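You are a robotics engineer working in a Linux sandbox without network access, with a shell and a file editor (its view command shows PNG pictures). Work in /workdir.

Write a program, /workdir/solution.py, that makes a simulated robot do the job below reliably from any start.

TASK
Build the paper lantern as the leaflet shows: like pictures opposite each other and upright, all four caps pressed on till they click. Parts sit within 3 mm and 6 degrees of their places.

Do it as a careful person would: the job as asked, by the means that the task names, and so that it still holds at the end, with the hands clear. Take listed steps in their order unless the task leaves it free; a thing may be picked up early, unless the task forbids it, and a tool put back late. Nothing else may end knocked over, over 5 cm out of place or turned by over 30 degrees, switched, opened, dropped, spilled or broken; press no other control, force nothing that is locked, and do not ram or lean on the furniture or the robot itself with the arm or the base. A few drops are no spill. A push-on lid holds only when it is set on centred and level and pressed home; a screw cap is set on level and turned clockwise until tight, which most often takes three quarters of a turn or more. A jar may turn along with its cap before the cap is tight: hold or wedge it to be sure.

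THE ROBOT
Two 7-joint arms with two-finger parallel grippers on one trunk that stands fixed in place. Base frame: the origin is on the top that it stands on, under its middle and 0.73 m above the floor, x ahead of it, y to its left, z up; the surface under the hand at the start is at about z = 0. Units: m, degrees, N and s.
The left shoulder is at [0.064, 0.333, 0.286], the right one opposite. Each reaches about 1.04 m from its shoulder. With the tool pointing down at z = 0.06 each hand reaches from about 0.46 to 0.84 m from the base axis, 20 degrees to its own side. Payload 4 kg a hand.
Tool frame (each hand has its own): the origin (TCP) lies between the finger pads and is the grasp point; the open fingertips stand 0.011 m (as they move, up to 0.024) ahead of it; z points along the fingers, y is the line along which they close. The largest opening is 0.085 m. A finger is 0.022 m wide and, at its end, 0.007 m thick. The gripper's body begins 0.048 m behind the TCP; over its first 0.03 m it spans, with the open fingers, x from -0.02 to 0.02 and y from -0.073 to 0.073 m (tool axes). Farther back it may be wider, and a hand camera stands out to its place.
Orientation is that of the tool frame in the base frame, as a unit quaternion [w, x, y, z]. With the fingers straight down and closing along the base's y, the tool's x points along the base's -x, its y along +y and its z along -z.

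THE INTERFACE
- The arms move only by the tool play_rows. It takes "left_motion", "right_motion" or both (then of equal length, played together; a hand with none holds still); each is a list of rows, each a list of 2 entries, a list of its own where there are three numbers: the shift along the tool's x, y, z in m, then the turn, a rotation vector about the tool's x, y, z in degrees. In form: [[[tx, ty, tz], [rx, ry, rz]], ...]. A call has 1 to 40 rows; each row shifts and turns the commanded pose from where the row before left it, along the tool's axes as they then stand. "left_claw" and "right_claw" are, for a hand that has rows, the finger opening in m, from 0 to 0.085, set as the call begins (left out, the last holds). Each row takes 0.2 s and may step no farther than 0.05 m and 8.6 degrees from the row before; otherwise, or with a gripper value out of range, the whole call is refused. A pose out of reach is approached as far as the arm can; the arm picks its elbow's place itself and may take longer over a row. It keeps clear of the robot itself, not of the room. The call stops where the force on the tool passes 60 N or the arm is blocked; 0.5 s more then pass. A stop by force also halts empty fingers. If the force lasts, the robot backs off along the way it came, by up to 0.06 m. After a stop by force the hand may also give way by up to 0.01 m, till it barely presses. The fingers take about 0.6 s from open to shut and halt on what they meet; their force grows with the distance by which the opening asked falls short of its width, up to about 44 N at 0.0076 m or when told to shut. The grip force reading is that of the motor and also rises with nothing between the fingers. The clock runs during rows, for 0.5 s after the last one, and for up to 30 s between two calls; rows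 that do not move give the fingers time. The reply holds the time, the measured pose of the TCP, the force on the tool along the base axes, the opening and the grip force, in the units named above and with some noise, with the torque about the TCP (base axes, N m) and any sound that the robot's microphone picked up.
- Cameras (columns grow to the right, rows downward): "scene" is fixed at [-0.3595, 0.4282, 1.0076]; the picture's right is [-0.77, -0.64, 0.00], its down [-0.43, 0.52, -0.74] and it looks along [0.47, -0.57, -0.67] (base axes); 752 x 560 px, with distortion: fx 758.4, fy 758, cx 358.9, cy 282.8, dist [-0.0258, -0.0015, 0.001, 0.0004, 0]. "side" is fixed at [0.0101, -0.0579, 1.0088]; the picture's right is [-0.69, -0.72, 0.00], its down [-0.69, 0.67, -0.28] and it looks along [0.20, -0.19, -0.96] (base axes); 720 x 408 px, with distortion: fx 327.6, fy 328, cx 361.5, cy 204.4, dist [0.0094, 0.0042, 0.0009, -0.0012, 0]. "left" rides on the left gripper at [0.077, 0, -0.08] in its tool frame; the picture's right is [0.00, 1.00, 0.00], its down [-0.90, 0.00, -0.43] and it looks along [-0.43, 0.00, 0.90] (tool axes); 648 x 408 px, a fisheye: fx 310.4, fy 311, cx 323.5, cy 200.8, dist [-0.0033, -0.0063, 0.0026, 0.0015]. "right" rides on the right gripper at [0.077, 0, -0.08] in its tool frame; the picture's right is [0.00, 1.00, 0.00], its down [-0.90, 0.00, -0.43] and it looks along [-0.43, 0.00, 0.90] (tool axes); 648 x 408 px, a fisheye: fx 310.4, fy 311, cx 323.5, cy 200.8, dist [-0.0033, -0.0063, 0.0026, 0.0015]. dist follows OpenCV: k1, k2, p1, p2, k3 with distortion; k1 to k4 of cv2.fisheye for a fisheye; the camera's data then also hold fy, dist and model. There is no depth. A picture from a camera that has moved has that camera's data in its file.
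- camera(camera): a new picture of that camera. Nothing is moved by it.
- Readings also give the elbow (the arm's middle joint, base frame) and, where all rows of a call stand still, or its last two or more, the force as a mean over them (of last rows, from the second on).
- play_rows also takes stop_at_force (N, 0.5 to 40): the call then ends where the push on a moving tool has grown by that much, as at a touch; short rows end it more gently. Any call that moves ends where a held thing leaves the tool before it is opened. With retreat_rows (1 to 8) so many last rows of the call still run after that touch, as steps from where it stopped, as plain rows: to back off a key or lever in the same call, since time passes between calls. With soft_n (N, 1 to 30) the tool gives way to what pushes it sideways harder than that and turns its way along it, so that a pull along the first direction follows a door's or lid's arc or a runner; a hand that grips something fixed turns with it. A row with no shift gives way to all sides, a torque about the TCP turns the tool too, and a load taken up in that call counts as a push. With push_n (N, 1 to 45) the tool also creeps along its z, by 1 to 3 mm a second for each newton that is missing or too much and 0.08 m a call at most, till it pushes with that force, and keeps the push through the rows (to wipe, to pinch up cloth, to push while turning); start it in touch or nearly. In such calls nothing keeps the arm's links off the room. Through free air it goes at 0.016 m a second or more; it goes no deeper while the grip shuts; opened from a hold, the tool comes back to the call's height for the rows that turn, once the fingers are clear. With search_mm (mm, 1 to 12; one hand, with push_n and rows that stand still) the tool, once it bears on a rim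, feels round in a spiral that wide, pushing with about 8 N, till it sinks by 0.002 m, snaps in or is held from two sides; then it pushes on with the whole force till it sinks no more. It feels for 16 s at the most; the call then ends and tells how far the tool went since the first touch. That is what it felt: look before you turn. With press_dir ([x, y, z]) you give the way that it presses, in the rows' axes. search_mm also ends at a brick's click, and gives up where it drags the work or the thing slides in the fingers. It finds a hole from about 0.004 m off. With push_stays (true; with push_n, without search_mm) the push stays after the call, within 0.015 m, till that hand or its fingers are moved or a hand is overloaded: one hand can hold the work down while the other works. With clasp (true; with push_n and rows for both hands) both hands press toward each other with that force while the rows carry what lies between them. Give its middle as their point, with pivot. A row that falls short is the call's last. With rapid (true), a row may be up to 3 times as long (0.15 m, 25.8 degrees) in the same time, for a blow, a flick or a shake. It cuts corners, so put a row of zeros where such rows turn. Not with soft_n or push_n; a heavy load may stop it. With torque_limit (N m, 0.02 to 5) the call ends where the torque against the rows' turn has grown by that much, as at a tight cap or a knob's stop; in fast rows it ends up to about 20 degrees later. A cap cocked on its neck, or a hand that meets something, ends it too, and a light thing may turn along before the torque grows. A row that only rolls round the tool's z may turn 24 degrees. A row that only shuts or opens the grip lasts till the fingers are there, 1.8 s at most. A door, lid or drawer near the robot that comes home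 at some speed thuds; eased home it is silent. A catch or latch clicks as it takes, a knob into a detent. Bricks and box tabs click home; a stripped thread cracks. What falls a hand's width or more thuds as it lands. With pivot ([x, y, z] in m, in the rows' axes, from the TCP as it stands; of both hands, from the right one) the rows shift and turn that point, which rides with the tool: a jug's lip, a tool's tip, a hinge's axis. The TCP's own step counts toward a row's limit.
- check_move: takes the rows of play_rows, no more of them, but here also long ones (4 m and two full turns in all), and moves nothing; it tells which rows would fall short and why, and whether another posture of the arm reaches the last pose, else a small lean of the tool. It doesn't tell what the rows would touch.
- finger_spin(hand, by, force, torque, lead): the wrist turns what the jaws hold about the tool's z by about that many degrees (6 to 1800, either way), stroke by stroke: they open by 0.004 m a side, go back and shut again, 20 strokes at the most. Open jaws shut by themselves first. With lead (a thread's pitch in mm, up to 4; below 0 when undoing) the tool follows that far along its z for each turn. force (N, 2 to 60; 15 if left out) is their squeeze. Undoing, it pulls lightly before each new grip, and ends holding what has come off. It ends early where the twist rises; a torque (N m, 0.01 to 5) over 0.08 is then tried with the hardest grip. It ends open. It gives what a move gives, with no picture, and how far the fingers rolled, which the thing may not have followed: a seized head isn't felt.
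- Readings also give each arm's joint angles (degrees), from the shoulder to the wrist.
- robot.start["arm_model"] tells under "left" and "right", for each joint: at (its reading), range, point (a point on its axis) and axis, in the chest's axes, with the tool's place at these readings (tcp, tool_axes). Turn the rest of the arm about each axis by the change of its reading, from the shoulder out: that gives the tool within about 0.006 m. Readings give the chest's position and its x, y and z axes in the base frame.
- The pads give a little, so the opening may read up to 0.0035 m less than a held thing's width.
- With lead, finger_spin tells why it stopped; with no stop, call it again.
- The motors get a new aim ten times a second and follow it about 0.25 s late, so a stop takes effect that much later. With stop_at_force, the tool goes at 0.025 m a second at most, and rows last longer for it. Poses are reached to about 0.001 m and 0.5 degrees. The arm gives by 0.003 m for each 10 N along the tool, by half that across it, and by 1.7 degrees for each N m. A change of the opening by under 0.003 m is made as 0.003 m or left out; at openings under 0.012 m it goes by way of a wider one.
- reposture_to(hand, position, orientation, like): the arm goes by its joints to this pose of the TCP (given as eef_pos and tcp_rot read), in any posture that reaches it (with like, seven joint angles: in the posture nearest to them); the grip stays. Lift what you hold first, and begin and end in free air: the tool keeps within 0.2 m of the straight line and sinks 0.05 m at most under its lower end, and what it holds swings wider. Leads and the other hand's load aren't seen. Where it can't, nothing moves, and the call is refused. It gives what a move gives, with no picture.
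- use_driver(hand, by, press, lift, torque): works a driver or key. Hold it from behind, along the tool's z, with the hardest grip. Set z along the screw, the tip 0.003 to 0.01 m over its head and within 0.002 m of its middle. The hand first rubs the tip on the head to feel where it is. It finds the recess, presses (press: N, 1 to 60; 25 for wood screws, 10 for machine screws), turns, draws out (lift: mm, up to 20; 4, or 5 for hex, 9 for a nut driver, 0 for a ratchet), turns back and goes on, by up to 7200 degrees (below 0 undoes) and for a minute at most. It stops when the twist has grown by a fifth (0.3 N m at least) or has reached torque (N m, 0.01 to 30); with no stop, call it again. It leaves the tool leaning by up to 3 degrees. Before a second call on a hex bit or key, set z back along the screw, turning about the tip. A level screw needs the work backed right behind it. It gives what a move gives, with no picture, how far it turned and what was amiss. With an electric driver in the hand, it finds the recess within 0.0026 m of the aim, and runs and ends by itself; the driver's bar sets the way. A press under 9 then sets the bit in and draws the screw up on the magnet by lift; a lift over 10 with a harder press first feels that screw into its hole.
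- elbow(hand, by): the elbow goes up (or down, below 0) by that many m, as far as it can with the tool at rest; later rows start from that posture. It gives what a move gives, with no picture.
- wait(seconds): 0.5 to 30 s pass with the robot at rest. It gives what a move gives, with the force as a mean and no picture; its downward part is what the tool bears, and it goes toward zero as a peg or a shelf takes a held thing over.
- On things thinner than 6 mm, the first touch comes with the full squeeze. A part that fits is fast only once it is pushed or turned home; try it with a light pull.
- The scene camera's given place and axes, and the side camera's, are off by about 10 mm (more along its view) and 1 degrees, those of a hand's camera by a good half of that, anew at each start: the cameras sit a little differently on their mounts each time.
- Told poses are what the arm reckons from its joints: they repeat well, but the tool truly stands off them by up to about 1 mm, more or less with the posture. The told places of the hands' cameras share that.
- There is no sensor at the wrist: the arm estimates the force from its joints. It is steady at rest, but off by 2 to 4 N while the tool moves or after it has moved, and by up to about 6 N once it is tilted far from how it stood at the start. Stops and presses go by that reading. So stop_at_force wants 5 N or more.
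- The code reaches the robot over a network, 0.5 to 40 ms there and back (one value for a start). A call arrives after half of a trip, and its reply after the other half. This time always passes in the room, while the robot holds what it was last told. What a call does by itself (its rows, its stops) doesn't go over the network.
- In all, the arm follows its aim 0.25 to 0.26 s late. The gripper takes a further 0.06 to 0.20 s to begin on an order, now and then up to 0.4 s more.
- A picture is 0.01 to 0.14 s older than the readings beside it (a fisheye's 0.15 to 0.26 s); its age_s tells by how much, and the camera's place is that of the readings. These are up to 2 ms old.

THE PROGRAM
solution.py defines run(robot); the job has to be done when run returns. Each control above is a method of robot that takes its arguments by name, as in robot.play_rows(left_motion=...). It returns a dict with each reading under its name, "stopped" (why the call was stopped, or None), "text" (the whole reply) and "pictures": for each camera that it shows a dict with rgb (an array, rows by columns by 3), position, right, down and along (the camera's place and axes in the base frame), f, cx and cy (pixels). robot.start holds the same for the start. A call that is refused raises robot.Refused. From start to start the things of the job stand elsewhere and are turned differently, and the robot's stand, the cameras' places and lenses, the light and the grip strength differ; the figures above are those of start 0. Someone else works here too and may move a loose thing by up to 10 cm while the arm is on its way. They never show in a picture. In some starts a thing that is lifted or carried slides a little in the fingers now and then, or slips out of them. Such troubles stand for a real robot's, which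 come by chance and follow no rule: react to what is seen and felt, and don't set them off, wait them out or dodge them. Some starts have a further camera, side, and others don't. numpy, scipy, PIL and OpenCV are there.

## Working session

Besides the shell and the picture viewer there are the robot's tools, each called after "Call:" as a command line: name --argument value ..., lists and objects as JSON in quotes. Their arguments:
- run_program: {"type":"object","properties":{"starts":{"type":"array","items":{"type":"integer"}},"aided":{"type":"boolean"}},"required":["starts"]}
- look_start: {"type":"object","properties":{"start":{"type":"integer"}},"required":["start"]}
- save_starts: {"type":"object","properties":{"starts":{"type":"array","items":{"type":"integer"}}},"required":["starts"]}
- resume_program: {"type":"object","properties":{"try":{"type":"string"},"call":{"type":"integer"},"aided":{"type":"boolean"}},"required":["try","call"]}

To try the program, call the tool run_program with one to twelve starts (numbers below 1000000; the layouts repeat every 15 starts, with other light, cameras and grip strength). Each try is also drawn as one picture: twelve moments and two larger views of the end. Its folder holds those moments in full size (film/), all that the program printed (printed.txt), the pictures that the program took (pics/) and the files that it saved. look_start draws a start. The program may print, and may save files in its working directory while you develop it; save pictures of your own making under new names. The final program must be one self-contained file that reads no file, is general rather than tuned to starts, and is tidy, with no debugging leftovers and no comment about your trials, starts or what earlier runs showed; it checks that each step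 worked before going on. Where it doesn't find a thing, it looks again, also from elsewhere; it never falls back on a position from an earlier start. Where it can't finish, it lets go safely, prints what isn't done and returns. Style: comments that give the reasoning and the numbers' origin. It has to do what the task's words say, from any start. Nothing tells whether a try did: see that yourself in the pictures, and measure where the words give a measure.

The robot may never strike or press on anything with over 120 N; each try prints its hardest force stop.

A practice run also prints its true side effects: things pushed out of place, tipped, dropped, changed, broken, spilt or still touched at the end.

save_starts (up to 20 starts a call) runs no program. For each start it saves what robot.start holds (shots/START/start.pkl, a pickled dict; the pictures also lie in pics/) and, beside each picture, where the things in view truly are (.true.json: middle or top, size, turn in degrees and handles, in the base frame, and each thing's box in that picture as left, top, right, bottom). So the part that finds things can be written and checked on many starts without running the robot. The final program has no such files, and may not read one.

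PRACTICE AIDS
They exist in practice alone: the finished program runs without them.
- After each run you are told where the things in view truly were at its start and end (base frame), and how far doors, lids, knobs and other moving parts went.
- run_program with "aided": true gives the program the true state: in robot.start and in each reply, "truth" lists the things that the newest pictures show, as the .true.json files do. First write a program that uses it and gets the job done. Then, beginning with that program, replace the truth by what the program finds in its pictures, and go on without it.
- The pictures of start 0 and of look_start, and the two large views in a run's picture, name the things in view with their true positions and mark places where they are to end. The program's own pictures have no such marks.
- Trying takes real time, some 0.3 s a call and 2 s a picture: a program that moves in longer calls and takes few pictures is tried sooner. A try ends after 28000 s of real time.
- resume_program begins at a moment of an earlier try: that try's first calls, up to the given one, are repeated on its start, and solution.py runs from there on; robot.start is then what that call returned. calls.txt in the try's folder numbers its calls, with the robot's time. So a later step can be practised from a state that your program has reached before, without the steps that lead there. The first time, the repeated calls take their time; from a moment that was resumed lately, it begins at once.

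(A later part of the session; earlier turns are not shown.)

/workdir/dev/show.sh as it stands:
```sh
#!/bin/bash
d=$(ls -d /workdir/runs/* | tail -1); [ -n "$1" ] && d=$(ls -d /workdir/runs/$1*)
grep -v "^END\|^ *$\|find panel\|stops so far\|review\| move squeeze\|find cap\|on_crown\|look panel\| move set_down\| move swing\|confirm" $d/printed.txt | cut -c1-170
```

```bash
cd /workdir && cat src/50_hands.py
```

```text
# ----------------------------------------------------------------------------------------- moving

STILL = [[0, 0, 0], [0, 0, 0]]
FULLY_OPEN = 0.085
CAMERA = (0.077, 0, -0.08)      # in the tool frame


def spaced(poses, pace, twist=8.0):
    """Poses along a path, evenly spaced at no more than pace and twist, without its start."""
    steps = np.array([step_between(a, b) for a, b in zip(poses, poses[1:])])
    effort = np.maximum(length(steps[:, :3]) / pace, np.degrees(length(steps[:, 3:])) / twist) + 1e-9
    marks = np.r_[0, np.cumsum(effort)]
    at = np.interp(np.linspace(0, marks[-1], int(marks[-1]) + 2)[1:], marks, np.arange(len(marks)))
    whole = np.minimum(at.astype(int), len(steps) - 1)
    return [poses[i] @ nudge(steps[i] * share) for i, share in zip(whole, at - whole)]


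def rows_through(poses):
    steps = [step_between(a, b) for a, b in zip(poses, poses[1:])]
    return [[step[:3].tolist(), np.degrees(step[3:]).tolist()] for step in steps]


class Hand:
    """One arm with its gripper and camera."""

    def __init__(self, cell, side):
        self.cell, self.side = cell, side
        self.arm = Arm(cell.robot.start['arm_model'][side], np.array(cell.robot.start['chest position']))
        self.outward = np.sign(self.arm.foot[1])
        self.mount, self.doubt = np.eye(4), 0.008       # the camera's error, and what may be left of it
        self.held = self.grip = None                    # the thing in the fingers, the tool's pose in its frame
        self.gripped = None                             # the opening at which the fingers shut on it
        self.barred = []                                # tool poses that the arm has failed to take

    def reading(self, name):
        return self.cell.readings[f'{self.side}_{name}']

    @property
    def tool(self):
        pose = shift(*self.reading('eef_pos'))
        pose[:3, :3] = Rotation.from_quat(np.roll(self.reading('tcp_rot'), -1)).as_matrix()
        return pose

    @property
    def joints(self):
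        return np.array(self.reading('joint angles')) * self.arm.signs

    @property
    def other(self):
        return next(hand for hand in self.cell.hands if hand is not self)

    def avoids(self, tool):
        return any(near(tool, barred, 0.008, 12) for barred in self.barred)

    def raised(self, swing, roll=0.0):
        """A posture with the fingers 0.45 m up, well over the leaflet, the tallest thing."""
        return np.array([swing, 5, 0, 75, 0, 100, roll], float)

    @property
    def parked(self):
        return self.raised(75 * self.outward)

    def room(self, without=(), planning=False):
        """This arm's surroundings; for planning ahead, the other arm counts as parked."""
        things = [thing for thing in self.cell.things if thing is not self.held and thing not in without]
        other = self.other.parked if planning else self.other.joints
        return Room(self.arm, [*things, *self.cell.fences.values(), *self.cell.border], self.other.arm, other)

    def tool_balls(self, opening=None):
        """The hand with what it holds, its fingers both as they stand and at another opening."""
        balls = [hand_balls(gap) for gap in (self.reading('opening'), opening) if gap is not None]
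        return np.vstack(balls + ([] if self.held is None else [held_balls(self.held, self.grip)]))

    def balls(self):
        """The whole arm as it stands."""
        own = hand_balls(self.reading('opening'))
        points, radii = self.arm.balls(self.joints, own)
        points[:len(own)] = carry(self.tool, own[:, :3])
        column = np.c_[np.linspace(self.arm.foot, self.arm.shoulder, 9), np.full(9, 0.048)]
        return np.vstack([np.c_[points, radii], column])

    def look(self):
        picture = self.cell.robot.camera(camera=self.side)['pictures'][self.side]
        mast = [np.c_[np.linspace(a, b, 30), np.full(30, radius)] for a, b, radius in Room.MAST]
        return View(picture, self, np.vstack([self.balls(), self.other.balls(), *mast]))

    # -------------------------------------------------------------------------------- rows

    def command(self, control, **arguments):
        """Makes a call that moves this hand and tells whether it was stopped. A held thing has to be there still."""
        stopped = self.cell.call(control, **arguments)['stopped'] or ''
        if self.held is not None:
            self.held.pose = self.tool @ inverse(self.grip)
            if 'left the tool' in stopped or not self.holds(self.held):
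                thing, self.held = self.held, None
                self.cell.lose(thing)
                raise Trouble(f'the {thing.kind} slipped out of the {self.side} hand')
        return bool(stopped)

    def play(self, rows, opening=None, **guards):
        """Plays rows and tells whether they were stopped."""
        claw = {} if opening is None else {f'{self.side}_claw': float(np.clip(opening, 0, FULLY_OPEN))}
        return any(self.command('play_rows', **{f'{self.side}_motion': rows[first:first + 40]}, **claw, **guards)
                   for first in range(0, len(rows), 40))

    def holds(self, thing):
        """The pads give by up to 3.5 mm, and the motor must be pressing."""
        width = HANDLING[thing.kind].width
        return max(0.0008, width - 0.005) < self.reading('opening') < width + 0.004 and self.reading('grasp_force') > 6

    def set_fingers(self, opening):
        self.play([STILL] * 2, opening)

    def grasp(self, thing, grip):
        """Shuts the fingers on a thing, which then sits midway between them."""
        self.play([STILL] * 4, 0)
        if not self.holds(thing):
            raise Trouble(f'the fingers did not get hold of the {thing.kind}')
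        self.held, self.grip, self.gripped, thing.seat = thing, grip, self.reading('opening'), None

    def straight(self, target, pace=0.03):
        if self.play(rows_through([self.tool, *spaced([self.tool, target], pace)])):
            raise Trouble(f'the {self.side} hand was stopped: {self.cell.readings["stopped"]}')

    def settle(self, target):
        """Goes to a pose close by, and takes out what the joints' friction leaves over."""
        for _ in range(4):
            if not near(self.tool, target, 0.00035, 0.25):
                self.straight(target, 0.015)
        if not near(self.tool, target, 0.002, 1.5):
            raise OutOfReach(f'the {self.side} hand does not come to its place')

    def feel(self, target, force):
        """Goes toward a pose slowly, and tells whether it was stopped by a touch."""
        return self.play(rows_through([self.tool, *spaced([self.tool, target], 0.005)]), stop_at_force=force)

    def creep(self, target, force):
        """Goes down in steps of 1.5 mm, and tells whether it met something.

        The force is read at rest, where it is good to 1 N, so this feels a far lighter touch.
        """
        forces = []
        for row in rows_through([self.tool, *spaced([self.tool, target], 0.0015)]):
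            self.play([row, STILL, STILL])
            forces.append(self.reading('contact_force')[2])
            if forces[-1] - np.median(forces) > force:
                return True
        return False

    def can_follow(self, poses):
        """Asks the robot whether it can take the tool through these poses from where it is."""
        poses = [self.tool, *poses]
        reply = self.cell.robot.check_move(**{f'{self.side}_motion': rows_through(poses)})
        return 'every row is in reach' in reply['text']

    # -------------------------------------------------------------------------------- paths

    def posture(self):
        """The elbow-up posture for the tool's present pose, its roll counted as the wrist stands."""
        q = self.arm.solve(self.tool)
        q[6] = self.joints[6] + wrap(q[6] - self.joints[6])
        return q

    def lift_elbow(self):
        """In rows the arm may let its elbow sink to one side, where the paths leave no room for it."""
        if self.reading('elbow')[2] < self.arm.chain(self.posture())[0][2] - 0.025:
            self.command('elbow', hand=self.side, by=0.4)

    def travel(self, target, opening=None):
        """Takes the tool to a pose along a free path; the fingers open or shut on the way."""
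        self.lift_elbow()
        legs = self.room().route(self.posture(), self.arm.solve(target), self.tool_balls(opening), self.held)
        if legs is None or self.avoids(target):
            raise OutOfReach(f'no free path for the {self.side} hand')
        legs[0][0], legs[-1][-1] = self.tool, target
        if not self.can_follow(thinned(np.vstack(legs))):
            raise OutOfReach(f'the {self.side} arm cannot follow its path')
        # The motors lag, so the tool rests for a row between legs rather than cut the corner.
        pace = 0.045 if self.held is None else 0.03
        rows = [row for leg in legs for row in rows_through([leg[0], *spaced(leg, pace)]) + [STILL]]
        # Within 14 rows the elbow sinks by about 0.15 m at most, which leaves it over the leaflet.
        for stretch in np.array_split(np.array(rows, float), -(-len(rows) // 14)):
            if self.play(stretch.tolist(), opening):
                break
            self.lift_elbow()
        if self.cell.readings['stopped'] or not near(self.tool, target, 0.012, 6):
            self.barred.append(target)
            self.cell.doubted = place_of(self.tool)
            raise Trouble(f'the {self.side} hand did not arrive: {self.cell.readings["stopped"]}')

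    def reposture(self, q):
        """Goes by the joints to a raised posture; this undoes the drift of the elbow in rows.

        The tool may leave the straight line by 0.2 m only, so a long swing is made in parts.
        """
        self.rise()
        start = self.raised(*self.posture()[[0, 6]])
        for stop in np.linspace(start, q, int(abs(q[0] - start[0]) // 75) + 2)[1:]:
            tool = self.arm.chain(stop)[2]
            self.command('reposture_to', hand=self.side, position=place_of(tool).tolist(),
                         orientation=np.roll(Rotation.from_matrix(tool[:3, :3]).as_quat(), 1).tolist(),
                         like=(stop * self.arm.signs).tolist())

    def rise(self):
        """Takes the hand up to where it may move by its joints, as that can sink by 0.05 m."""
        if carry(self.tool, self.tool_balls()[:, :3])[:, 2].min() > 0.33 and lean_of(self.tool) < 35:
            return
        q = self.posture()
        for swing, roll in itertools.product((0, -25, 25), (q[6], 0.7 * q[6])):
            try:
                return self.travel(self.arm.chain(self.raised(np.clip(q[0] + swing, -150, 150), roll))[2])
            except OutOfReach:
                continue
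        self.straight(shift(z=max(0.03, 0.37 - self.tool[2, 3])) @ self.tool)

    def park(self):
        if np.abs(self.joints - self.parked).max() > 10:
            try:
                self.reposture(self.parked)
            except OutOfReach:
                self.travel(self.arm.chain(self.parked)[2])

    def go(self, target, opening=None, alone=True):
        """Takes the tool to a pose, by way of a fresh posture if the present one does not serve."""
        if alone:
            self.other.park()
        if self.held is not None or abs(self.joints[2]) < 45:
            try:
                return self.travel(target, opening)
            except OutOfReach:
                pass
        q = self.arm.solve(target)
        self.reposture(self.raised(np.clip(q[0] * self.outward, -70, 150) * self.outward, q[6]))
        self.travel(target, opening)

    def aim_at(self, target, distance, opening, slant=0.0, bearing=0.0, roll=None):
        """Aims the fingers at a point and tells whether the hand got there. They point straight down
        as nearly as the arm can, or else the camera looks from slant degrees toward bearing.
        """
        grid = np.array([(s, b, r, d) for s in (0, 12, 24, 36, 48) for b in (ROUND if s else [0])
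                         for r in ROUND for d in (distance, 1.4 * distance)], float)
        back = np.tile(np.eye(4), (len(grid), 1, 1))
        back[:, 2, 3] = -grid[:, 3]
        poses = shift(*target) @ turn('z', grid[:, 1]) @ turn('y', grid[:, 0]) @ turn('z', grid[:, 2]) @ DOWN @ back
        q = self.arm.solve(poses)
        wished = (turn('z', bearing) @ turn('y', slant))[:3, 2]
        sight = unit(carry(poses, [CAMERA if slant else (0, 0, 0)])[:, 0] - target)
        costs = np.degrees(np.arccos(np.clip(sight @ wished, -1, 1))) + 0.15 * grid[:, 0] + 12 * (grid[:, 3] > distance)
        costs += 0.03 * np.abs(q[:, 6] - self.joints[6]) if roll is None else 0.4 * np.abs(q[:, 6] - roll)
        costs += np.maximum(0, 10 - self.arm.slack(q))
        poses = poses[np.argsort(costs)]
        for pose in poses[self.room(planning=True).allows(poses, self.tool_balls(opening), 0.02)][:6]:
            try:
                self.go(pose, opening)
                return True
            except OutOfReach:
                continue
        return False

    def view_of(self, target, distance, slant=0.0, bearing=0.0, roll=None):
        """A picture of a point, or None."""
        if self.aim_at(target, distance, FULLY_OPEN if self.held is None else None, slant, bearing, roll):
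            return self.steady_look()
        return None

    def steady_look(self):
        """A picture is up to 0.26 s older than its pose, so the arm first comes to rest."""
        self.play([STILL])
        return self.look()


def thinned(poses, count=30):
    """No more than count poses of a path, its end among them."""
    return list(poses[np.unique(np.linspace(0, len(poses) - 1, count + 1).round().astype(int))[1:]])
```

```bash
cd /workdir && cat src/10_things.py
```

```text
"""Builds the paper lantern: candle, four posts, toadstool panels, fir panels, crown, four caps.

The program keeps a model of the table: every thing is a few convex solids with a colour and a
pose. The hand cameras fill that model in, and correct it just before each grip and each fit.
Grips and paths are chosen by trying candidates against the model, every fit is made with a
guarded move, and every part is looked at again before the next one is fetched.

Units are m, degrees and N. A pose is a 4 x 4 matrix in the robot's base frame.
"""
import heapq
import itertools

import cv2
import numpy as np
from numpy.lib.stride_tricks import sliding_window_view
from scipy.optimize import linear_sum_assignment
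from scipy.spatial import ConvexHull
from scipy.spatial.transform import Rotation


class Trouble(Exception):
    """A step did not work; the text says what was seen or felt."""


class OutOfReach(Trouble):
    """A move was not begun, as no path was found or the arm could not follow it."""


class Stuck(Exception):
    """The job cannot be finished; the text says why."""


# ------------------------------------------------------------------------------------------ poses

def shift(x=0.0, y=0.0, z=0.0):
    pose = np.eye(4)
    pose[:3, 3] = x, y, z
    return pose


def turn(axis, degrees):
    """Rotation about 'x', 'y' or 'z'; an array of angles gives a stack of poses."""
    angle = np.radians(degrees)
    pose = np.tile(np.eye(4), np.shape(angle) + (1, 1))
    i, j = {'x': (1, 2), 'y': (2, 0), 'z': (0, 1)}[axis]
    pose[..., i, i] = pose[..., j, j] = np.cos(angle)
    pose[..., j, i] = np.sin(angle)
    pose[..., i, j] = -np.sin(angle)
    return pose


def nudge(step):
    """Pose from a shift and a rotation vector in radians."""
    pose = shift(*step[:3])
    pose[:3, :3] = Rotation.from_rotvec(step[3:6]).as_matrix()
    return pose


def step_between(start, end):
    """Shift and rotation vector (radians), in the axes of start, that lead to end."""
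    pose = inverse(start) @ end
    return np.r_[pose[:3, 3], Rotation.from_matrix(pose[:3, :3]).as_rotvec()]


def on_table(x, y, yaw=0.0, z=0.0):
    return shift(x, y, z) @ turn('z', yaw)


def inverse(pose):
    return np.linalg.inv(pose)


def carry(pose, points):
    """Points of a frame, expressed in that frame's parent."""
    return np.asarray(points) @ np.swapaxes(pose[..., :3, :3], -1, -2) + pose[..., None, :3, 3]


def place_of(pose):
    return pose[..., :3, 3]


def yaw_of(pose):
    return np.degrees(np.arctan2(pose[..., 1, 0], pose[..., 0, 0]))


def lean_of(tool):
    """Degrees between the fingers and straight down."""
    return np.degrees(np.arccos(np.clip(-tool[..., 2, 2], -1, 1)))


def apart(first, second):
    """Distance and angle between two poses."""
    step = step_between(first, second)
    return length(step[:3]), np.degrees(length(step[3:]))


def near(first, second, distance, angle):
    return np.less(apart(first, second), (distance, angle)).all()


def wrap(degrees, period=360.0):
    return (degrees + period / 2) % period - period / 2


def length(vectors):
    return np.linalg.norm(vectors, axis=-1)


def unit(vectors):
    return vectors / (length(vectors)[..., None] + 1e-12)


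def flattened(turned):
    """A rotation matrix, turned the least so that one of its axes stands upright."""
    axis = turned[:, np.abs(turned[2]).argmax()]
    axis = axis * np.sign(axis[2])
    return Rotation.from_rotvec(unit(np.cross(axis, (0, 0, 1))) * np.arccos(min(1, axis[2]))).as_matrix() @ turned


DOWN = np.diag([-1.0, 1.0, -1.0, 1.0])      # fingers down, closing along y
QUARTERS = (0, 90, 180, 270)


# ----------------------------------------------------------------------------------------- things

class Solid:
    """A convex piece of a thing: corners and faces for the cameras, a bounding box for paths."""

    def __init__(self, points, colour, frame=np.eye(4), round_=False, mark=False):
        low, high = points.min(0), points.max(0)
        self.frame, self.half = frame @ shift(*(low + high) / 2), (high - low) / 2
        self.points = carry(frame, points)
        self.faces = np.unique(ConvexHull(self.points).equations.round(7), axis=0)
        self.colour, self.round = colour, round_
        self.mark = mark        # a mark is the mouth of a hole: seen, but in nobody's way

    def holds(self, points):
        return (points @ self.faces[:, :3].T + self.faces[:, 3] < 0).all(-1)


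def block(size, at, colour, frame=np.eye(4), mark=False):
    """A box that stands on the point at."""
    corners = np.array(list(itertools.product((-0.5, 0.5), (-0.5, 0.5), (0, 1)))) * size
    return Solid(corners, colour, frame @ shift(*at), mark=mark)


def lathe(profile, at, colour, mark=False):
    """A round solid from (radius, height) pairs."""
    angles = np.radians(np.arange(0, 360, 15))
    rings = [np.c_[r * np.cos(angles), r * np.sin(angles), np.full(len(angles), z)] for r, z in profile]
    return Solid(np.vstack(rings), colour, shift(*at), round_=True, mark=mark)


# The kit's sizes were measured in close pictures and by touch. A thing's origin is the middle of
# its foot, z is up as it stands in the lantern.
CORNER = 0.058          # sockets, posts, panels and crown holes lie this far from the middle
BASE_TOP = 0.026
TENON = 0.014           # a post's square foot, which sinks into the socket
SHOULDER = 0.145        # of a post, over its foot; the pin stands on it
PIN = 0.024
PANEL_WIDTH, PANEL_HEIGHT = 0.104, 0.130
CROWN_THICK = 0.012
CAP_HEIGHT = 0.022
RECESS = 0.010          # the candle sinks this far into the base
CROWN_SEAT = BASE_TOP - TENON + SHOULDER
CORNERS = [(x * CORNER, y * CORNER) for x, y in ((-1, -1), (1, -1), (1, 1), (-1, 1))]
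FILM = 0.0002           # thickness given to a mark

SHAPES = {
    'base': [block((0.156, 0.156, BASE_TOP), (0, 0, 0), 'brown')]
    + [block((0.0124, 0.0124, FILM), (x, y, BASE_TOP), 'hole', mark=True) for x, y in CORNERS],
    'candle': [lathe([(0.020, 0), (0.020, 0.050)], (0, 0, 0), 'white'),
               lathe([(0.003, 0), (0.005, 0.008), (0.001, 0.022)], (0, 0, 0.050), 'flame')],
    'post': [block((0.020, 0.020, SHOULDER - TENON), (0, 0, TENON), 'wood'),
             block((0.012, 0.012, TENON), (0, 0, 0), 'wood'),
             lathe([(0.004, 0), (0.004, 0.019), (0.002, PIN)], (0, 0, SHOULDER), 'wood')],
    'panel': [block((PANEL_WIDTH, 0.0054, PANEL_HEIGHT), (0, 0, 0), 'wood')],
    'crown': [block((0.152, 0.030, CROWN_THICK), (0, 0.061, 0), 'brown', turn('z', a)) for a in QUARTERS]
    + [lathe([(0.00475, 0), (0.00475, FILM)], (x, y, CROWN_THICK), 'hole', mark=True) for x, y in CORNERS],
    'cap': [lathe([(0.011, 0), (0.011, 0.013), (0.0095, 0.0175), (0.006, 0.0207), (0.001, CAP_HEIGHT)],
                  (0, 0, 0), 'brown'),
            lathe([(0.004, 0), (0.004, FILM)], (0, 0, -FILM / 4), 'hole', mark=True)],
    'post rack': [block((0.200, 0.052, 0.024), (0, 0, 0), 'orange')],
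    'panel rack': [block((0.132, 0.180, 0.028), (0, 0, 0), 'orange')],
    'paper box': [block((0.215, 0.155, 0.025), (0, 0, 0), 'white')],
    'leaflet': [block((0.420, 0.004, 0.300), (0, 0, 0), 'white', shift(0, -0.0945, 0.004) @ turn('x', -30)),
                block((0.420, 0.193, 0.004), (0, 0, 0), 'white')]
    + [block((0.004, 0.100, 0.170), (x, 0.040, 0), 'white') for x in (-0.13, 0.13)],
}

# For each host and kind of part: where the parts stand in it, and how far they slide down into it.
# A post's grooves face its own +x and +y, and so its two neighbours in the lantern.
SEATS = {
    'post rack': {'post': ([shift(x, 0, 0.010) for x in (-0.075, -0.025, 0.025, 0.075)], TENON)},
    'panel rack': {'panel': ([shift(0, y, 0.006) for y in (-0.0675, -0.0225, 0.0225, 0.0675)], 0.022)},
    'base': {
        'candle': ([shift(z=BASE_TOP - RECESS)], RECESS),
        'post': ([turn('z', a) @ shift(-CORNER, -CORNER, BASE_TOP - TENON) for a in QUARTERS], TENON),
        'panel': ([turn('z', a) @ shift(0, -CORNER, BASE_TOP) for a in QUARTERS], CROWN_SEAT - BASE_TOP),
        'crown': ([shift(z=CROWN_SEAT)], PIN),
        'cap': ([shift(x, y, CROWN_SEAT + CROWN_THICK) for x, y in CORNERS], PIN - CROWN_THICK),
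    },
}
PERIODS = {'leaflet': 360, 'panel rack': 180, 'post rack': 180, 'base': 90, 'crown': 90, 'paper box': 180}


class Seat:
    """A place for a part: in the lantern, in a rack or, with no host, on the table."""

    def __init__(self, host, local, entry):
        self.host, self.local = host, local
        self.entry = entry      # how far the part slides down into it

    @property
    def pose(self):
        return self.local if self.host is None else self.host.pose @ self.local


class Thing:
    def __init__(self, kind, pose, seat=None, solids=None):
        self.kind, self.pose, self.seat, self.solids = kind, pose, seat, solids or SHAPES[kind]
        self.radius = max(length(solid.points).max() for solid in self.solids)
        self.picture = None     # of a panel: 'toadstool' or 'fir'
        self.built_in = False   # seen to sit right in the lantern
        self.strayed = False    # has fallen or been moved, and may lie anyhow
        self.seats = {part: [Seat(self, place, entry) for place in places]
                      for part, (places, entry) in SEATS.get(kind, {}).items()}

    @property
    def host(self):
        return self.seat and self.seat.host

    @property
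    def place(self):
        return place_of(self.pose)

    @property
    def middle(self):
        points = carry(self.pose, np.vstack([solid.points for solid in self.solids]))
        return (points.min(0) + points.max(0)) / 2

    @property
    def lowest(self):
        return min(carry(self.pose, solid.points)[:, 2].min() for solid in self.solids)

    def laid_flat(self, pose):
        """The pose nearest to this one in which it rests on the table."""
        corners = np.vstack([solid.points for solid in self.solids])
        middle, flat = (corners.min(0) + corners.max(0)) / 2, np.eye(4)
        flat[:3, :3] = flattened(pose[:3, :3])
        flat = shift(*carry(pose, [middle])[0]) @ flat @ shift(*-middle)
        return shift(z=-carry(flat, corners)[:, 2].min()) @ flat

    @property
    def tone(self):
        """Things of one tone cannot be told from each other by colour."""
        return 'pale' if self.solids[0].colour in ('wood', 'white') else self.solids[0].colour

    @property
    def shades(self):
        """The colours that its pixels may have."""
        own = {solid.colour for solid in self.solids} | {'hole'}
        return tuple(sorted(own | {'white', 'toadstool', 'fir'} if self.kind == 'panel' else own))

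    def core(self, count=80):
        """Points spread through its body, in its own frame."""
        corners = np.vstack([solid.points for solid in self.solids])
        points = np.random.default_rng(0).uniform(corners.min(0), corners.max(0), (4 * count, 3))
        return points[np.any([solid.holds(points) for solid in self.solids], 0)][:count]

    def skin(self, spacing=0.016):
        """Points on the edges of its solids' boxes, in its own frame, to test a path with."""
        points = []
        for solid in self.solids:
            if not solid.mark:
                axes = [np.linspace(-h, h, int(np.ceil(2 * h / spacing)) + 1) for h in solid.half]
                grid = np.array(list(itertools.product(*axes)))
                points.append(carry(solid.frame, grid[np.isclose(np.abs(grid), solid.half).sum(1) >= 2]))
        return np.vstack(points)


def move_group(group, pose):
    """Moves things together, so that the first comes to a pose."""
    move = pose @ inverse(group[0].pose)
    for thing in group:
        thing.pose = move @ thing.pose
```

```bash
cd /workdir && ls runs/071_start3004 && cat dev/resume.py && cat dev/exp15.py && grep -n "set_down\|swing_down\|stand_up" runs/071_start3004/log.txt | cut -c1-200 | head -70
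```

```text
calls.txt
film
film.png
log.txt
pics
printed.txt
shots.pkl
solution.py


# ===== development: go on from a saved model =====
def restored(robot, run, n):
    shots = _pk.load(open('/workdir/runs/%s/shots.pkl' % run, 'rb'))['shots']
    s = [x for x in shots if x['n'] <= n and x['cam'] != 'scene'][-1]
    start = dict(_pk.load(open('/workdir/shots/0/start.pkl', 'rb'))); start.update(robot.start); robot.start = start
    c = Cell(robot); c.readings = robot.last = robot.wait(seconds=0.5); T = []
    for k, p, pic, host in s['things']: t = Thing(k, p.copy()); t.picture = pic; T.append(t)
    c.things = T
    for t, x in zip(T, s['things']):
        if x[3] is not None: t.seat = Seat(T[x[3]], inverse(T[x[3]].pose) @ t.pose, 0.014); t.seat = c.seat_of(t) or t.seat
        t.strayed = t.pose[2, 2] < 0.95
    for h, m in zip(c.hands, s['mounts']): h.mount = m.copy(); h.doubt = 0.003
    g = np.array([(x, y) for x in np.arange(0.1, 0.6, 0.02) for y in np.arange(-0.6, 0.6, 0.02)]); c.spots = g[np.argsort(length(g - (0.4, 0)))]
    return c
def _truth(name, far=0.02):
    return [(x['centre'], x['yaw'], x['tilt']) for x in _LOG['spy'].r.camera(camera='scene').get('truth') if name in x['name'] and x['tilt'] > 3]


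# ===== development: go on from a fallen panel =====
import glob as _gl
PATIENCE = 4
import time as _tm
_T0 = _tm.time()
def _panel_truth(p):
    T = [x for x in _LOG['spy'].r.camera(camera='scene').get('truth') or [] if ' panel' in x['name']]
    return [(x['centre'], x['yaw'], x['tilt']) for x in T if length(p.middle - x['centre']) < 0.08]
def _moved(r, s, *a, **k):
    print('   [%d] move %s gap %.1f leans %s z %.3f F %.1f %.1f slack %.1f' % (_LOG['spy'].n, _sys._getframe(2).f_code.co_name, s.state[2] * 1e3, s.state[1], s.state[0][2, 3], *s.forces(), s.slack() * 1e3), _panel_truth(s.thing) if _sys._getframe(2).f_code.co_name == 'stand_up' and s.state[2] > 0.006 else '')
_wrap(Clasp, 'move', _moved)
_wrap(Clasp, 'look', lambda r, s, *a: print('   tilt %.1f' % s.tilt))
_stand = Clasp.stand_up
def _standing(s):
    print('CLASP', s.span, s.hang, s.first, s.ready, s.twisted, s.range, place_of(s.standing), 'tilt', s.tilt)
    try: _stand(s)
    finally: print('   truth', _vs(s.thing))
Clasp.stand_up = _standing
def _run(robot):
    run, n = _CASE; print('CASE', run, n)
    cell = restored(robot, run, n)
    _, _, pose, half = _pk.load(open('/workdir/dev/lay/lay%d.pkl' % (int(run.split('start')[1]) % 15), 'rb'))
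    cell.table = Thing('table', pose, solids=[block((*(2 * half[:2]), FILM), (0, 0, -FILM), 'table')]); cell.border = [border_of(cell.table, cell.the('leaflet'))]
    if run == '034_start0': cell.the('leaflet').pose = cell.the('leaflet').pose @ turn('z', 180); cell.border = [border_of(cell.table, cell.the('leaflet'))]
    for t in cell.things:
        if t.host is cell.base: cell.take_seat(t); t.built_in = t.kind != 'cap'
    fallen = [t for t in cell.all('panel') if t.host is None and t.picture != 'gone']
    for t in fallen: t.strayed = True; cell.lose(t)
    b = Builder(cell); undone = b.undone
    def some():
        if _tm.time() - _T0 > 600: raise Stuck('TIME')
        if all(t.host is cell.base and t.seat in cell.base.seats['panel'] for t in fallen) and _sys._getframe(1).f_code.co_name == 'build': raise Stuck('DONE')
        L = [(s[0], [p for p in s[1] if p in fallen], s[2]) for s in undone() if any(p in fallen for p in s[1])]
        return L
    b.undone = some
    try: print(b.build())
    except Stuck as e: print('STUCK', e)
47:70 1130.5 l move<g<stand_up<_standing<choose 10 [-31.9  -1.1   0.9]  -> [0.2389, 0.1254, 0.1728] lean 9.8 yaw -131.0 F [-0.6, -0.7, -1.3] op 0.0 27.1 q [25, 16, -30, 120, 9, 57, 71] 
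48:71 1134.9 l move<g<stand_up<_standing<choose 19 [  4.5 -23.  130.2]  -> [0.2395, 0.1247, 0.0395] lean 9.7 yaw -131.1 F [0.6, -0.1, 0.8] op 0.0 27.3 q [35, 34, -19, 128, 21, 31, 60] 
53:76 1139.0 l command<creep<stand_up 3 [ 0.1 -0.3  1.4]  -> [0.2398, 0.1255, 0.0312] lean 10.3 yaw -131.1 F [-0.7, 0.2, -0.3] op 0.0 26.9 q [35, 36, -18, 128, 22, 30, 60] 
54:77 1140.1 l command<creep<stand_up 3 [ 0.1 -0.3  1.4]  -> [0.2399, 0.1256, 0.0305] lean 10.3 yaw -131.1 F [-0.3, 0.6, -0.2] op 0.0 26.7 q [36, 36, -18, 128, 22, 30, 59] 
55:78 1141.3 l command<creep<stand_up 3 [ 0.1 -0.3  1.4]  -> [0.2403, 0.1253, 0.0289] lean 10.3 yaw -131.1 F [-0.2, 1.0, -0.7] op 0.0 26.8 q [36, 36, -18, 128, 22, 29, 59] 
56:79 1142.4 l command<creep<stand_up 3 [ 0.1 -0.3  1.4]  -> [0.24, 0.1254, 0.0268] lean 10.3 yaw -131.1 F [-0.1, 1.3, -0.4] op 0.0 27.5 q [36, 36, -18, 128, 22, 29, 59] 
57:80 1143.6 l command<creep<stand_up 3 [ 0.1 -0.3  1.4]  -> [0.24, 0.1252, 0.0256] lean 10.3 yaw -131.1 F [-0.1, 0.4, -0.1] op 0.0 27.3 q [36, 36, -18, 128, 22, 29, 59] 
58:81 1144.7 l command<creep<stand_up 3 [ 0.1 -0.3  1.4]  -> [0.2401, 0.1252, 0.0248] lean 10.3 yaw -131.1 F [-0.3, -0.1, 0.0] op 0.0 26.9 q [36, 37, -18, 128, 22, 28, 59] 
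59:82 1145.8 l command<creep<stand_up 3 [ 0.1 -0.3  1.4]  -> [0.2402, 0.1252, 0.0247] lean 10.3 yaw -131.2 F [-0.7, 0.5, 5.8] op 0.0 26.8 q [36, 37, -18, 128, 22, 28, 59] 
64:87 1150.0 r command<creep<stand_up 3 [0.1 0.9 1. ]  -> [0.3374, 0.2221, 0.0265] lean 40.0 yaw 50.4 F [-0.5, 2.8, 0.6] op 0.0 26.8 q [36, 65, -18, 68, -28, 57, 23] 
65:88 1151.1 r command<creep<stand_up 3 [0.1 0.9 1. ]  -> [0.3376, 0.2221, 0.0252] lean 40.0 yaw 50.4 F [-1.1, 2.0, 0.5] op 0.0 27.6 q [36, 66, -18, 68, -28, 57, 23] 
66:89 1152.2 r command<creep<stand_up 3 [0.1 0.9 1. ]  -> [0.3376, 0.2224, 0.024] lean 40.0 yaw 50.4 F [-0.2, 2.0, 1.1] op 0.0 27.7 q [36, 66, -18, 68, -28, 57, 23] 
67:90 1153.4 r command<creep<stand_up 3 [0.1 0.9 1. ]  -> [0.3377, 0.2223, 0.0225] lean 40.0 yaw 50.4 F [-0.3, 1.8, 0.7] op 0.0 26.9 q [36, 66, -18, 68, -28, 57, 23] 
68:91 1154.5 r command<creep<stand_up 3 [0.1 0.9 1. ]  -> [0.3378, 0.2223, 0.0214] lean 40.0 yaw 50.4 F [-1.4, 1.6, 0.8] op 0.0 27.5 q [36, 66, -18, 68, -28, 57, 23] 
69:92 1155.7 r command<creep<stand_up 3 [0.1 0.9 1. ]  -> [0.3379, 0.2224, 0.0212] lean 40.1 yaw 50.4 F [-1.9, 0.5, 4.0] op 0.0 27.9 q [36, 66, -18, 68, -28, 57, 23] 
70:93 1156.8 l move<g<squeeze<stand_up<_standing 3 [-1.  0.  0.]  -> [0.2403, 0.1252, 0.0246] lean 10.2 yaw -131.1 F [-2.8, -0.7, 5.9] op 0.0 26.8 q [36, 37, -18, 128, 22, 28, 59] 
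71:94 1157.9 l move<g<squeeze<stand_up<_standing 3 [-1.  0.  0.]  -> [0.2406, 0.1257, 0.0246] lean 10.1 yaw -131.2 F [-3.1, -2.3, 5.4] op 0.0 27.4 q [35, 37, -18, 129, 22, 28, 59] 
72:95 1159.1 l move<g<squeeze<stand_up<_standing 3 [-1.  0.  0.]  -> [0.2419, 0.1269, 0.0246] lean 10.3 yaw -131.2 F [-2.3, -1.0, 2.5] op 0.0 26.9 q [35, 37, -18, 129, 22, 28, 59] 
73:96 1160.2 l move<g<squeeze<stand_up<_standing 3 [-1. -0.  0.]  -> [0.242, 0.127, 0.0245] lean 10.2 yaw -131.2 F [-2.9, -1.9, 5.0] op 0.0 27.1 q [35, 36, -18, 129, 22, 28, 60] 
74:97 1161.4 l move<g<squeeze<stand_up<_standing 3 [-1.  0.  0.]  -> [0.2427, 0.1283, 0.0246] lean 10.3 yaw -131.0 F [-1.9, -1.6, 1.8] op 0.0 27.0 q [35, 36, -18, 129, 22, 28, 60] 
75:98 1162.5 l move<g<squeeze<stand_up<_standing 3 [-1. -0.  0.]  -> [0.2434, 0.1286, 0.0245] lean 10.4 yaw -131.1 F [-3.5, -2.0, 2.4] op 0.0 23.7 q [35, 37, -18, 128, 22, 28, 60] 
76:99 1163.7 l move<g<squeeze<stand_up<_standing 3 [-1.  0.  0.]  -> [0.2433, 0.1286, 0.0245] lean 10.1 yaw -131.4 F [-4.3, -4.6, 2.2] op 0.0 23.9 q [35, 36, -18, 129, 23, 28, 60] 
77:100 1164.8 l move<g<squeeze<stand_up<_standing 3 [-1. -0.  0.]  -> [0.2434, 0.1287, 0.0245] lean 10.1 yaw -131.4 F [-5.9, -5.7, 2.6] op 0.0 24.0 q [35, 36, -18, 129, 23, 28, 60] 
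78:101 1165.9 l move<g<squeeze<stand_up<_standing 3 [-1.  0.  0.]  -> [0.2439, 0.1288, 0.0245] lean 10.0 yaw -131.5 F [-7.3, -6.5, 2.8] op 0.0 24.2 q [35, 36, -18, 129, 23, 28, 60] 
79:102 1167.1 l move<g<squeeze<stand_up<_standing 3 [-1.  0.  0.]  -> [0.2439, 0.1288, 0.0245] lean 9.9 yaw -131.5 F [-7.6, -8.0, 2.5] op 0.0 24.0 q [35, 36, -18, 129, 23, 28, 60] 
80:103 1171.8 l move<g<stand_up<_standing<choose 21 [  -5.1   25.6 -145. ]  -> [0.2442, 0.1292, 0.1701] lean 10.0 yaw -131.3 F [-7.6, -8.4, -0.9] op 0.0 23.6 q [24, 16, -29, 120, 9, 56, 73] 
81:104 1174.8 l move<g<stand_up<_standing<choose 12 [-59.3 -21.9   1.1]  -> [0.3027, 0.1529, 0.1683] lean 9.9 yaw -151.2 F [-8.8, -5.3, 0.8] op 0.0 23.7 q [4, 7, -31, 132, 1, 33, 116] 
82:107 1179.0 l move<g<swing_down<stand_up<_standing 13 [-0. -0.  0.]  -> [0.3026, 0.1528, 0.1685] lean 9.7 yaw -151.3 F [-9.3, -5.6, 0.9] op 0.0 23.9 q [4, 7, -31, 131, 1, 33, 116] 
83:108 1182.1 l move<g<swing_down<stand_up<_standing 13 [-0. -0.  0.]  -> [0.303, 0.1529, 0.1686] lean 9.9 yaw -151.2 F [-9.5, -5.4, 0.2] op 0.0 23.9 q [4, 7, -31, 131, 1, 33, 116] 
84:111 1185.7 l move<g<swing_down<stand_up<_standing 13 [-0. -0.  0.]  -> [0.3033, 0.1529, 0.1677] lean 9.9 yaw -151.0 F [-9.2, -4.9, 0.8] op 0.0 23.5 q [4, 7, -31, 131, 1, 33, 116] 
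85:112 1188.8 l move<g<swing_down<stand_up<_standing 13 [-0. -0.  0.]  -> [0.3034, 0.1529, 0.1678] lean 9.9 yaw -151.0 F [-8.9, -4.8, 0.3] op 0.0 23.9 q [3, 7, -31, 132, 1, 33, 116] 
86:115 1192.4 l move<g<swing_down<stand_up<_standing 13 [-0. -0.  0.]  -> [0.3031, 0.1527, 0.168] lean 9.8 yaw -151.0 F [-9.6, -5.5, -0.9] op 0.0 23.6 q [4, 7, -31, 131, 1, 33, 116] 
87:116 1195.5 l move<g<swing_down<stand_up<_standing 13 [-0. -0.  0.]  -> [0.3033, 0.1527, 0.168] lean 9.9 yaw -151.1 F [-8.6, -4.5, -0.6] op 0.0 23.8 q [3, 7, -31, 132, 1, 33, 116] 
88:119 1199.7 l move<g<swing_down<stand_up<_standing 13 [-0. -0.  0.]  -> [0.3032, 0.1529, 0.168] lean 9.8 yaw -151.1 F [-8.8, -3.4, -0.9] op 0.0 23.9 q [4, 7, -31, 131, 1, 33, 116] 
89:120 1202.8 l move<g<swing_down<stand_up<_standing 13 [-0. -0.  0.]  -> [0.3032, 0.1527, 0.168] lean 9.9 yaw -151.1 F [-7.8, -4.4, -0.3] op 0.0 23.8 q [3, 7, -31, 132, 1, 33, 116] 
90:123 1206.7 l move<g<swing_down<stand_up<_standing 13 [-0. -0.  0.]  -> [0.3032, 0.1529, 0.168] lean 9.9 yaw -151.1 F [-8.0, -3.9, -0.7] op 0.0 24.1 q [4, 7, -31, 131, 1, 33, 116] 
91:124 1209.8 l move<g<swing_down<stand_up<_standing 13 [-0. -0.  0.]  -> [0.3033, 0.1528, 0.168] lean 9.9 yaw -151.1 F [-8.7, -4.5, -0.1] op 0.0 24.3 q [3, 7, -31, 131, 1, 33, 116] 
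92:127 1214.0 l move<g<swing_down<stand_up<_standing 13 [-0. -0.  0.]  -> [0.3031, 0.1529, 0.1679] lean 9.8 yaw -151.1 F [-10.6, -5.2, 0.5] op 0.0 23.7 q [4, 7, -31, 131, 1, 33, 116] 
93:128 1217.1 l move<g<swing_down<stand_up<_standing 13 [-0. -0.  0.]  -> [0.3033, 0.1528, 0.168] lean 9.9 yaw -151.1 F [-9.6, -4.8, 0.6] op 0.0 23.7 q [3, 7, -31, 132, 1, 33, 116] 
94:131 1220.8 l move<g<stand_up<_standing<choose 12 [60.  19.9 -1.8]  -> [0.2446, 0.1297, 0.1696] lean 10.1 yaw -131.3 F [-9.0, -8.2, -1.2] op 0.0 23.9 q [23, 17, -30, 120, 9, 56, 73] 
95:132 1225.2 l move<g<stand_up<_standing<choose 19 [  4.7 -23.5 133.2]  -> [0.2452, 0.128, 0.0355] lean 9.8 yaw -131.5 F [-8.2, -8.0, -0.8] op 0.0 23.9 q [32, 35, -20, 128, 23, 30, 60] 
96:133 1226.9 l move<g<stand_up<_standing<choose 6 [13.   0.  -0.5]  -> [0.2397, 0.1226, 0.035] lean 10.2 yaw -131.3 F [-0.2, 0.6, 0.9] op 0.0 26.6 q [34, 35, -20, 128, 23, 31, 58] 
97:134 1231.3 l move<g<stand_up<_standing<choose 19 [  -4.7   23.5 -133.2]  -> [0.2389, 0.1237, 0.1695] lean 10.2 yaw -131.3 F [0.2, -0.1, -1.6] op 0.0 27.3 q [26, 17, -29, 119, 9, 56, 71] 
98:135 1233.7 l move<g<stand_up<_standing<choose 9 [27.  -0.  -0.9]  -> [0.2216, 0.1027, 0.1692] lean 10.2 yaw -131.3 F [-0.3, 0.5, -0.6] op 0.0 27.1 q [30, 18, -30, 118, 9, 57, 66] 
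139:196 1332.8 l move<g<stand_up<_standing<choose 10 [-30.8  -0.9   0.9]  -> [0.2392, 0.1268, 0.1719] lean 10.3 yaw -132.0 F [0.2, 0.2, -0.1] op 0.0 27.6 q [6, 23, -55, 119, 20, 60, 59] 
140:197 1337.2 l move<g<stand_up<_standing<choose 19 [  4.5 -23.  130.2]  -> [0.2386, 0.1258, 0.0394] lean 10.4 yaw -132.0 F [-0.2, 0.3, 1.0] op 0.0 26.8 q [22, 39, -38, 128, 39, 37, 42] 
143:200 1339.8 l command<creep<stand_up 3 [ 0.  -0.2  1.4]  -> [0.2393, 0.1271, 0.031] lean 10.3 yaw -131.9 F [0.9, 0.4, 0.4] op 0.0 27.1 q [23, 40, -36, 128, 40, 36, 41] 
144:201 1340.9 l command<creep<stand_up 3 [ 0.  -0.2  1.4]  -> [0.2392, 0.1268, 0.0299] lean 10.3 yaw -131.9 F [0.4, 0.7, -0.2] op 0.0 27.6 q [23, 40, -36, 128, 40, 36, 40] 
145:202 1342.0 l command<creep<stand_up 3 [ 0.  -0.2  1.4]  -> [0.2392, 0.1271, 0.0289] lean 10.3 yaw -131.9 F [0.5, 0.5, -0.8] op 0.0 27.3 q [23, 40, -36, 128, 41, 35, 40] 
146:203 1343.2 l command<creep<stand_up 3 [ 0.  -0.2  1.4]  -> [0.2392, 0.127, 0.0267] lean 10.3 yaw -131.9 F [-0.2, 0.6, -0.5] op 0.0 27.4 q [24, 41, -36, 128, 41, 35, 40] 
147:204 1344.3 l command<creep<stand_up 3 [ 0.  -0.2  1.4]  -> [0.2392, 0.127, 0.0258] lean 10.3 yaw -131.9 F [0.4, 0.4, -0.4] op 0.0 27.3 q [24, 41, -35, 128, 41, 35, 40] 
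148:205 1345.5 l command<creep<stand_up 3 [ 0.  -0.2  1.4]  -> [0.2392, 0.1268, 0.0247] lean 10.3 yaw -131.9 F [0.1, 0.3, 3.2] op 0.0 27.1 q [24, 41, -35, 128, 41, 35, 40] 
153:210 1349.7 r command<creep<stand_up 3 [0.  0.6 1.3]  -> [0.337, 0.2239, 0.029] lean 30.2 yaw 49.3 F [-1.6, 1.2, 0.5] op 0.0 27.2 q [44, 61, -9, 69, -28, 55, 17] 
154:211 1350.9 r command<creep<stand_up 3 [0.  0.6 1.3]  -> [0.3372, 0.2244, 0.0278] lean 30.2 yaw 49.2 F [-1.2, 2.0, 0.4] op 0.0 27.2 q [44, 61, -9, 69, -28, 55, 17] 
155:212 1352.0 r command<creep<stand_up 3 [0.  0.6 1.3]  -> [0.3369, 0.2241, 0.0255] lean 30.2 yaw 49.3 F [-1.6, 2.0, 0.0] op 0.0 27.5 q [44, 61, -9, 69, -28, 55, 17] 
156:213 1353.1 r command<creep<stand_up 3 [0.  0.6 1.3]  -> [0.3362, 0.2248, 0.0245] lean 30.1 yaw 49.2 F [-1.2, 2.2, -0.2] op 0.0 27.3 q [45, 61, -9, 69, -28, 55, 16] 
157:214 1354.3 r command<creep<stand_up 3 [0.  0.6 1.3]  -> [0.3362, 0.225, 0.0232] lean 30.1 yaw 49.2 F [-1.5, 2.1, 0.5] op 0.0 27.3 q [45, 61, -9, 69, -28, 55, 16] 
158:215 1355.4 r command<creep<stand_up 3 [0.  0.6 1.3]  -> [0.3363, 0.2251, 0.023] lean 30.1 yaw 49.3 F [-1.6, 1.8, 2.8] op 0.0 27.5 q [45, 61, -9, 69, -28, 55, 17] 
159:216 1356.6 l move<g<squeeze<stand_up<_standing 3 [-1. -0.  0.]  -> [0.2394, 0.1269, 0.0247] lean 10.2 yaw -131.9 F [-1.5, -0.6, 3.3] op 0.0 27.2 q [24, 41, -35, 128, 41, 35, 40] 
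160:217 1357.7 l move<g<squeeze<stand_up<_standing 3 [-1.  0.  0.]  -> [0.2403, 0.1288, 0.0245] lean 10.3 yaw -132.1 F [-1.0, -0.5, 0.3] op 0.0 27.3 q [24, 41, -35, 128, 41, 35, 40] 
161:218 1358.8 l move<g<squeeze<stand_up<_standing 3 [-1. -0.  0.]  -> [0.2407, 0.1289, 0.0245] lean 10.2 yaw -132.0 F [-2.6, -1.3, 2.9] op 0.0 27.6 q [23, 41, -35, 128, 41, 35, 40] 
162:219 1360.0 l move<g<squeeze<stand_up<_standing 3 [-1. -0.  0.]  -> [0.2416, 0.1295, 0.0246] lean 10.3 yaw -131.9 F [-1.6, -1.0, 0.3] op 0.0 27.2 q [23, 41, -35, 128, 42, 35, 40] 
163:220 1361.1 l move<g<squeeze<stand_up<_standing 3 [-1. -0.  0.]  -> [0.2421, 0.1309, 0.0248] lean 10.3 yaw -131.9 F [-1.2, -1.6, -0.6] op 0.0 27.3 q [23, 41, -35, 129, 42, 35, 40] 
164:221 1362.3 l move<g<squeeze<stand_up<_standing 3 [-1. -0.  0.]  -> [0.2425, 0.1307, 0.0248] lean 10.2 yaw -132.0 F [-2.8, -3.5, -0.4] op 0.0 24.2 q [23, 41, -35, 128, 42, 35, 41] 
165:222 1363.4 l move<g<squeeze<stand_up<_standing 3 [-1. -0.  0.]  -> [0.2428, 0.1308, 0.025] lean 10.1 yaw -132.0 F [-4.2, -4.9, -0.2] op 0.0 24.4 q [22, 41, -35, 129, 42, 34, 41] 
166:223 1364.6 l move<g<squeeze<stand_up<_standing 3 [-1.  0.  0.]  -> [0.2431, 0.1304, 0.025] lean 10.1 yaw -132.0 F [-5.7, -6.4, 0.2] op 0.0 23.6 q [22, 41, -36, 129, 41, 34, 41] 
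167:224 1365.7 l move<g<squeeze<stand_up<_standing 3 [-1. -0.  0.]  -> [0.2431, 0.1304, 0.025] lean 10.1 yaw -132.1 F [-6.3, -7.5, -0.4] op 0.0 23.9 q [22, 41, -36, 129, 41, 34, 42] 
168:225 1366.8 l move<g<squeeze<stand_up<_standing 3 [-1.  0.  0.]  -> [0.2436, 0.1306, 0.0249] lean 10.1 yaw -132.1 F [-7.4, -8.8, 0.1] op 0.0 24.0 q [22, 41, -36, 129, 41, 34, 42] 
169:226 1371.6 l move<g<stand_up<_standing<choose 21 [  -5.1   25.6 -145. ]  -> [0.2445, 0.1307, 0.1705] lean 10.1 yaw -132.0 F [-8.1, -7.7, -0.3] op 0.0 24.1 q [5, 23, -54, 119, 19, 59, 61] 
170:227 1374.5 l move<g<stand_up<_standing<choose 12 [-61.  -21.1   1.2]  -> [0.3036, 0.1558, 0.1699] lean 10.0 yaw -151.2 F [-10.3, -5.5, 0.6] op 0.0 23.6 q [-28, 15, -69, 131, 20, 36, 96] 
```

```bash
cd /workdir && bash dev/show.sh 071 | head -90; head -3 runs/071_start3004/calls.txt; wc -l runs/071_start3004/calls.txt
```

```text
CASE 057_start3004 740
  [10] t=1028.6 elbow  ['right hand out of reach, approached as far as the arm can: row 1'] [0.1771, 0.1955, 0.2542] F [0.3, 1.6, -0.4] 0.0853 0.1
CLASP 0.104 0.11 [-10 -40] [ 10 -20] [ 10 -50] 40 [0.36  0.179 0.11 ] tilt 90.00000000000946
  [60] t=1122.3 elbow  ['right hand out of reach, approached as far as the arm can: row 1'] [0.3562, 0.2432, 0.1684] F [-0.9, 1.1, -0.2] 0.0 27.8
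    [69] come panel(1) 0.64 by [ 2.1  0.7 -0. ] 0.0 err [ 2.   0.4 -0.3] 0.1 t90 fir
   [70] move stand_up gap 5.0 leans [-10 -40] z 0.150 F 1.1 -1.0 slack 10.8 
   [71] move stand_up gap 5.0 leans [-10 -40] z 0.018 F 0.3 1.6 slack 10.5 
   [103] move stand_up gap -5.0 leans [-10 -40] z 0.150 F 11.1 -2.3 slack 0.4 
   [104] move stand_up gap -5.0 leans [ 10 -20] z 0.150 F 9.7 0.8 slack 0.9 
   tilt 107.6
   tilt 83.5
   tilt 75.2
   tilt 67.6
   tilt 62.2
   tilt 57.0
   tilt 51.1
   [131] move stand_up gap -5.0 leans [-10 -40] z 0.150 F 12.9 -1.5 slack 0.2 
   [132] move stand_up gap -5.0 leans [-10 -40] z 0.015 F 12.1 -0.6 slack 0.7 
   [133] move stand_up gap 8.0 leans [-10 -40] z 0.015 F -0.6 -0.1 slack 13.9 []
   [134] move stand_up gap 8.0 leans [-10 -40] z 0.150 F 0.0 -2.4 slack 13.7 []
   [135] move stand_up gap 35.0 leans [-10 -40] z 0.150 F -0.5 -1.2 slack 68.4 []
   truth err [ 65.2  -2.3 120.7] -22.8 t90 fir
Going on after this: the panel would not swing upright and was laid back
Going on after this: every way with the panel has failed once
CLASP 0.104 0.11 [-10 -30] [ 10 -20] [ 10 -50] 40 [0.361 0.181 0.11 ] tilt 89.99999999995616
  [186] t=1325.5 elbow  ['right hand out of reach, approached as far as the arm can: row 1'] [0.3591, 0.2465, 0.1685] F [-1.4, 1.2, -0.6] 0.0 27.2
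    [195] come panel(1) 0.77 by [ 1.3 -0.3  0. ] 0.2 err [ 1.7 -0.  -0.3] -0.7 t90 fir
   [196] move stand_up gap 5.0 leans [-10 -30] z 0.150 F 0.5 -0.1 slack 9.5 
   [197] move stand_up gap 5.0 leans [-10 -30] z 0.018 F -0.3 1.5 slack 9.9 
   [226] move stand_up gap -5.0 leans [-10 -30] z 0.150 F 11.6 -1.7 slack 0.4 
   [227] move stand_up gap -5.0 leans [ 10 -20] z 0.150 F 10.7 0.2 slack 0.8 
   tilt 100.3
   tilt 78.2
   tilt 60.0
   tilt 49.8
   tilt 43.6
   tilt 0.1
   tilt 0.0
   tilt 0.1
   [270] move stand_up gap 8.0 leans [-33.715 -63.715] z 0.108 F -0.5 -0.1 slack 15.0 []
   [271] move stand_up gap 8.0 leans [-33.715 -63.715] z 0.150 F 0.6 -1.3 slack 15.1 []
   [272] move stand_up gap 35.0 leans [ 10 -20] z 0.150 F -0.9 -0.7 slack 69.0 []
   truth err [ 38.2 -62.2  63.1] -3.1 t90 fir
Going on after this: the panel had to be stood up
CLASP 0.104 0.11 [-20 -40] [ 10 -20] [ 10 -50] 40 [0.344 0.201 0.11 ] tilt 89.99999999997033
    [336] come panel(1) 0.74 by [ 0.6 -1.1 -0. ] 0.1 err [ 0.5 -1.  -0.3] -0.5 t90 fir
   [337] move stand_up gap 5.0 leans [-20 -40] z 0.150 F 1.9 -1.5 slack 9.0 
   [338] move stand_up gap 5.0 leans [-20 -40] z 0.018 F 0.0 0.6 slack 10.2 
   [367] move stand_up gap -4.0 leans [-20 -40] z 0.150 F 7.9 -1.8 slack 0.7 
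   [368] move stand_up gap -4.0 leans [ 10 -20] z 0.150 F 8.8 -0.3 slack 0.5 
   tilt 109.8
   tilt 96.3
   tilt 90.2
   tilt 83.5
   tilt 73.0
   [391] move stand_up gap 8.0 leans [ 10 -20] z 0.150 F -0.2 0.7 slack 15.4 []
   [392] move stand_up gap 8.0 leans [ 10 -20] z 0.150 F -0.2 0.8 slack 15.4 []
   [393] move stand_up gap 35.0 leans [ 10 -20] z 0.150 F -0.7 0.3 slack 69.8 []
   truth err [-10.1   8.7 118. ] 2.6 t90 fir
Going on after this: the panel is not between the hands
STUCK too many things went wrong
real time 447 s, cpu 75 s
1 0.1 s check_move
2 1.8 s play_rows
3 1.9 s check_move
1143 runs/071_start3004/calls.txt
```

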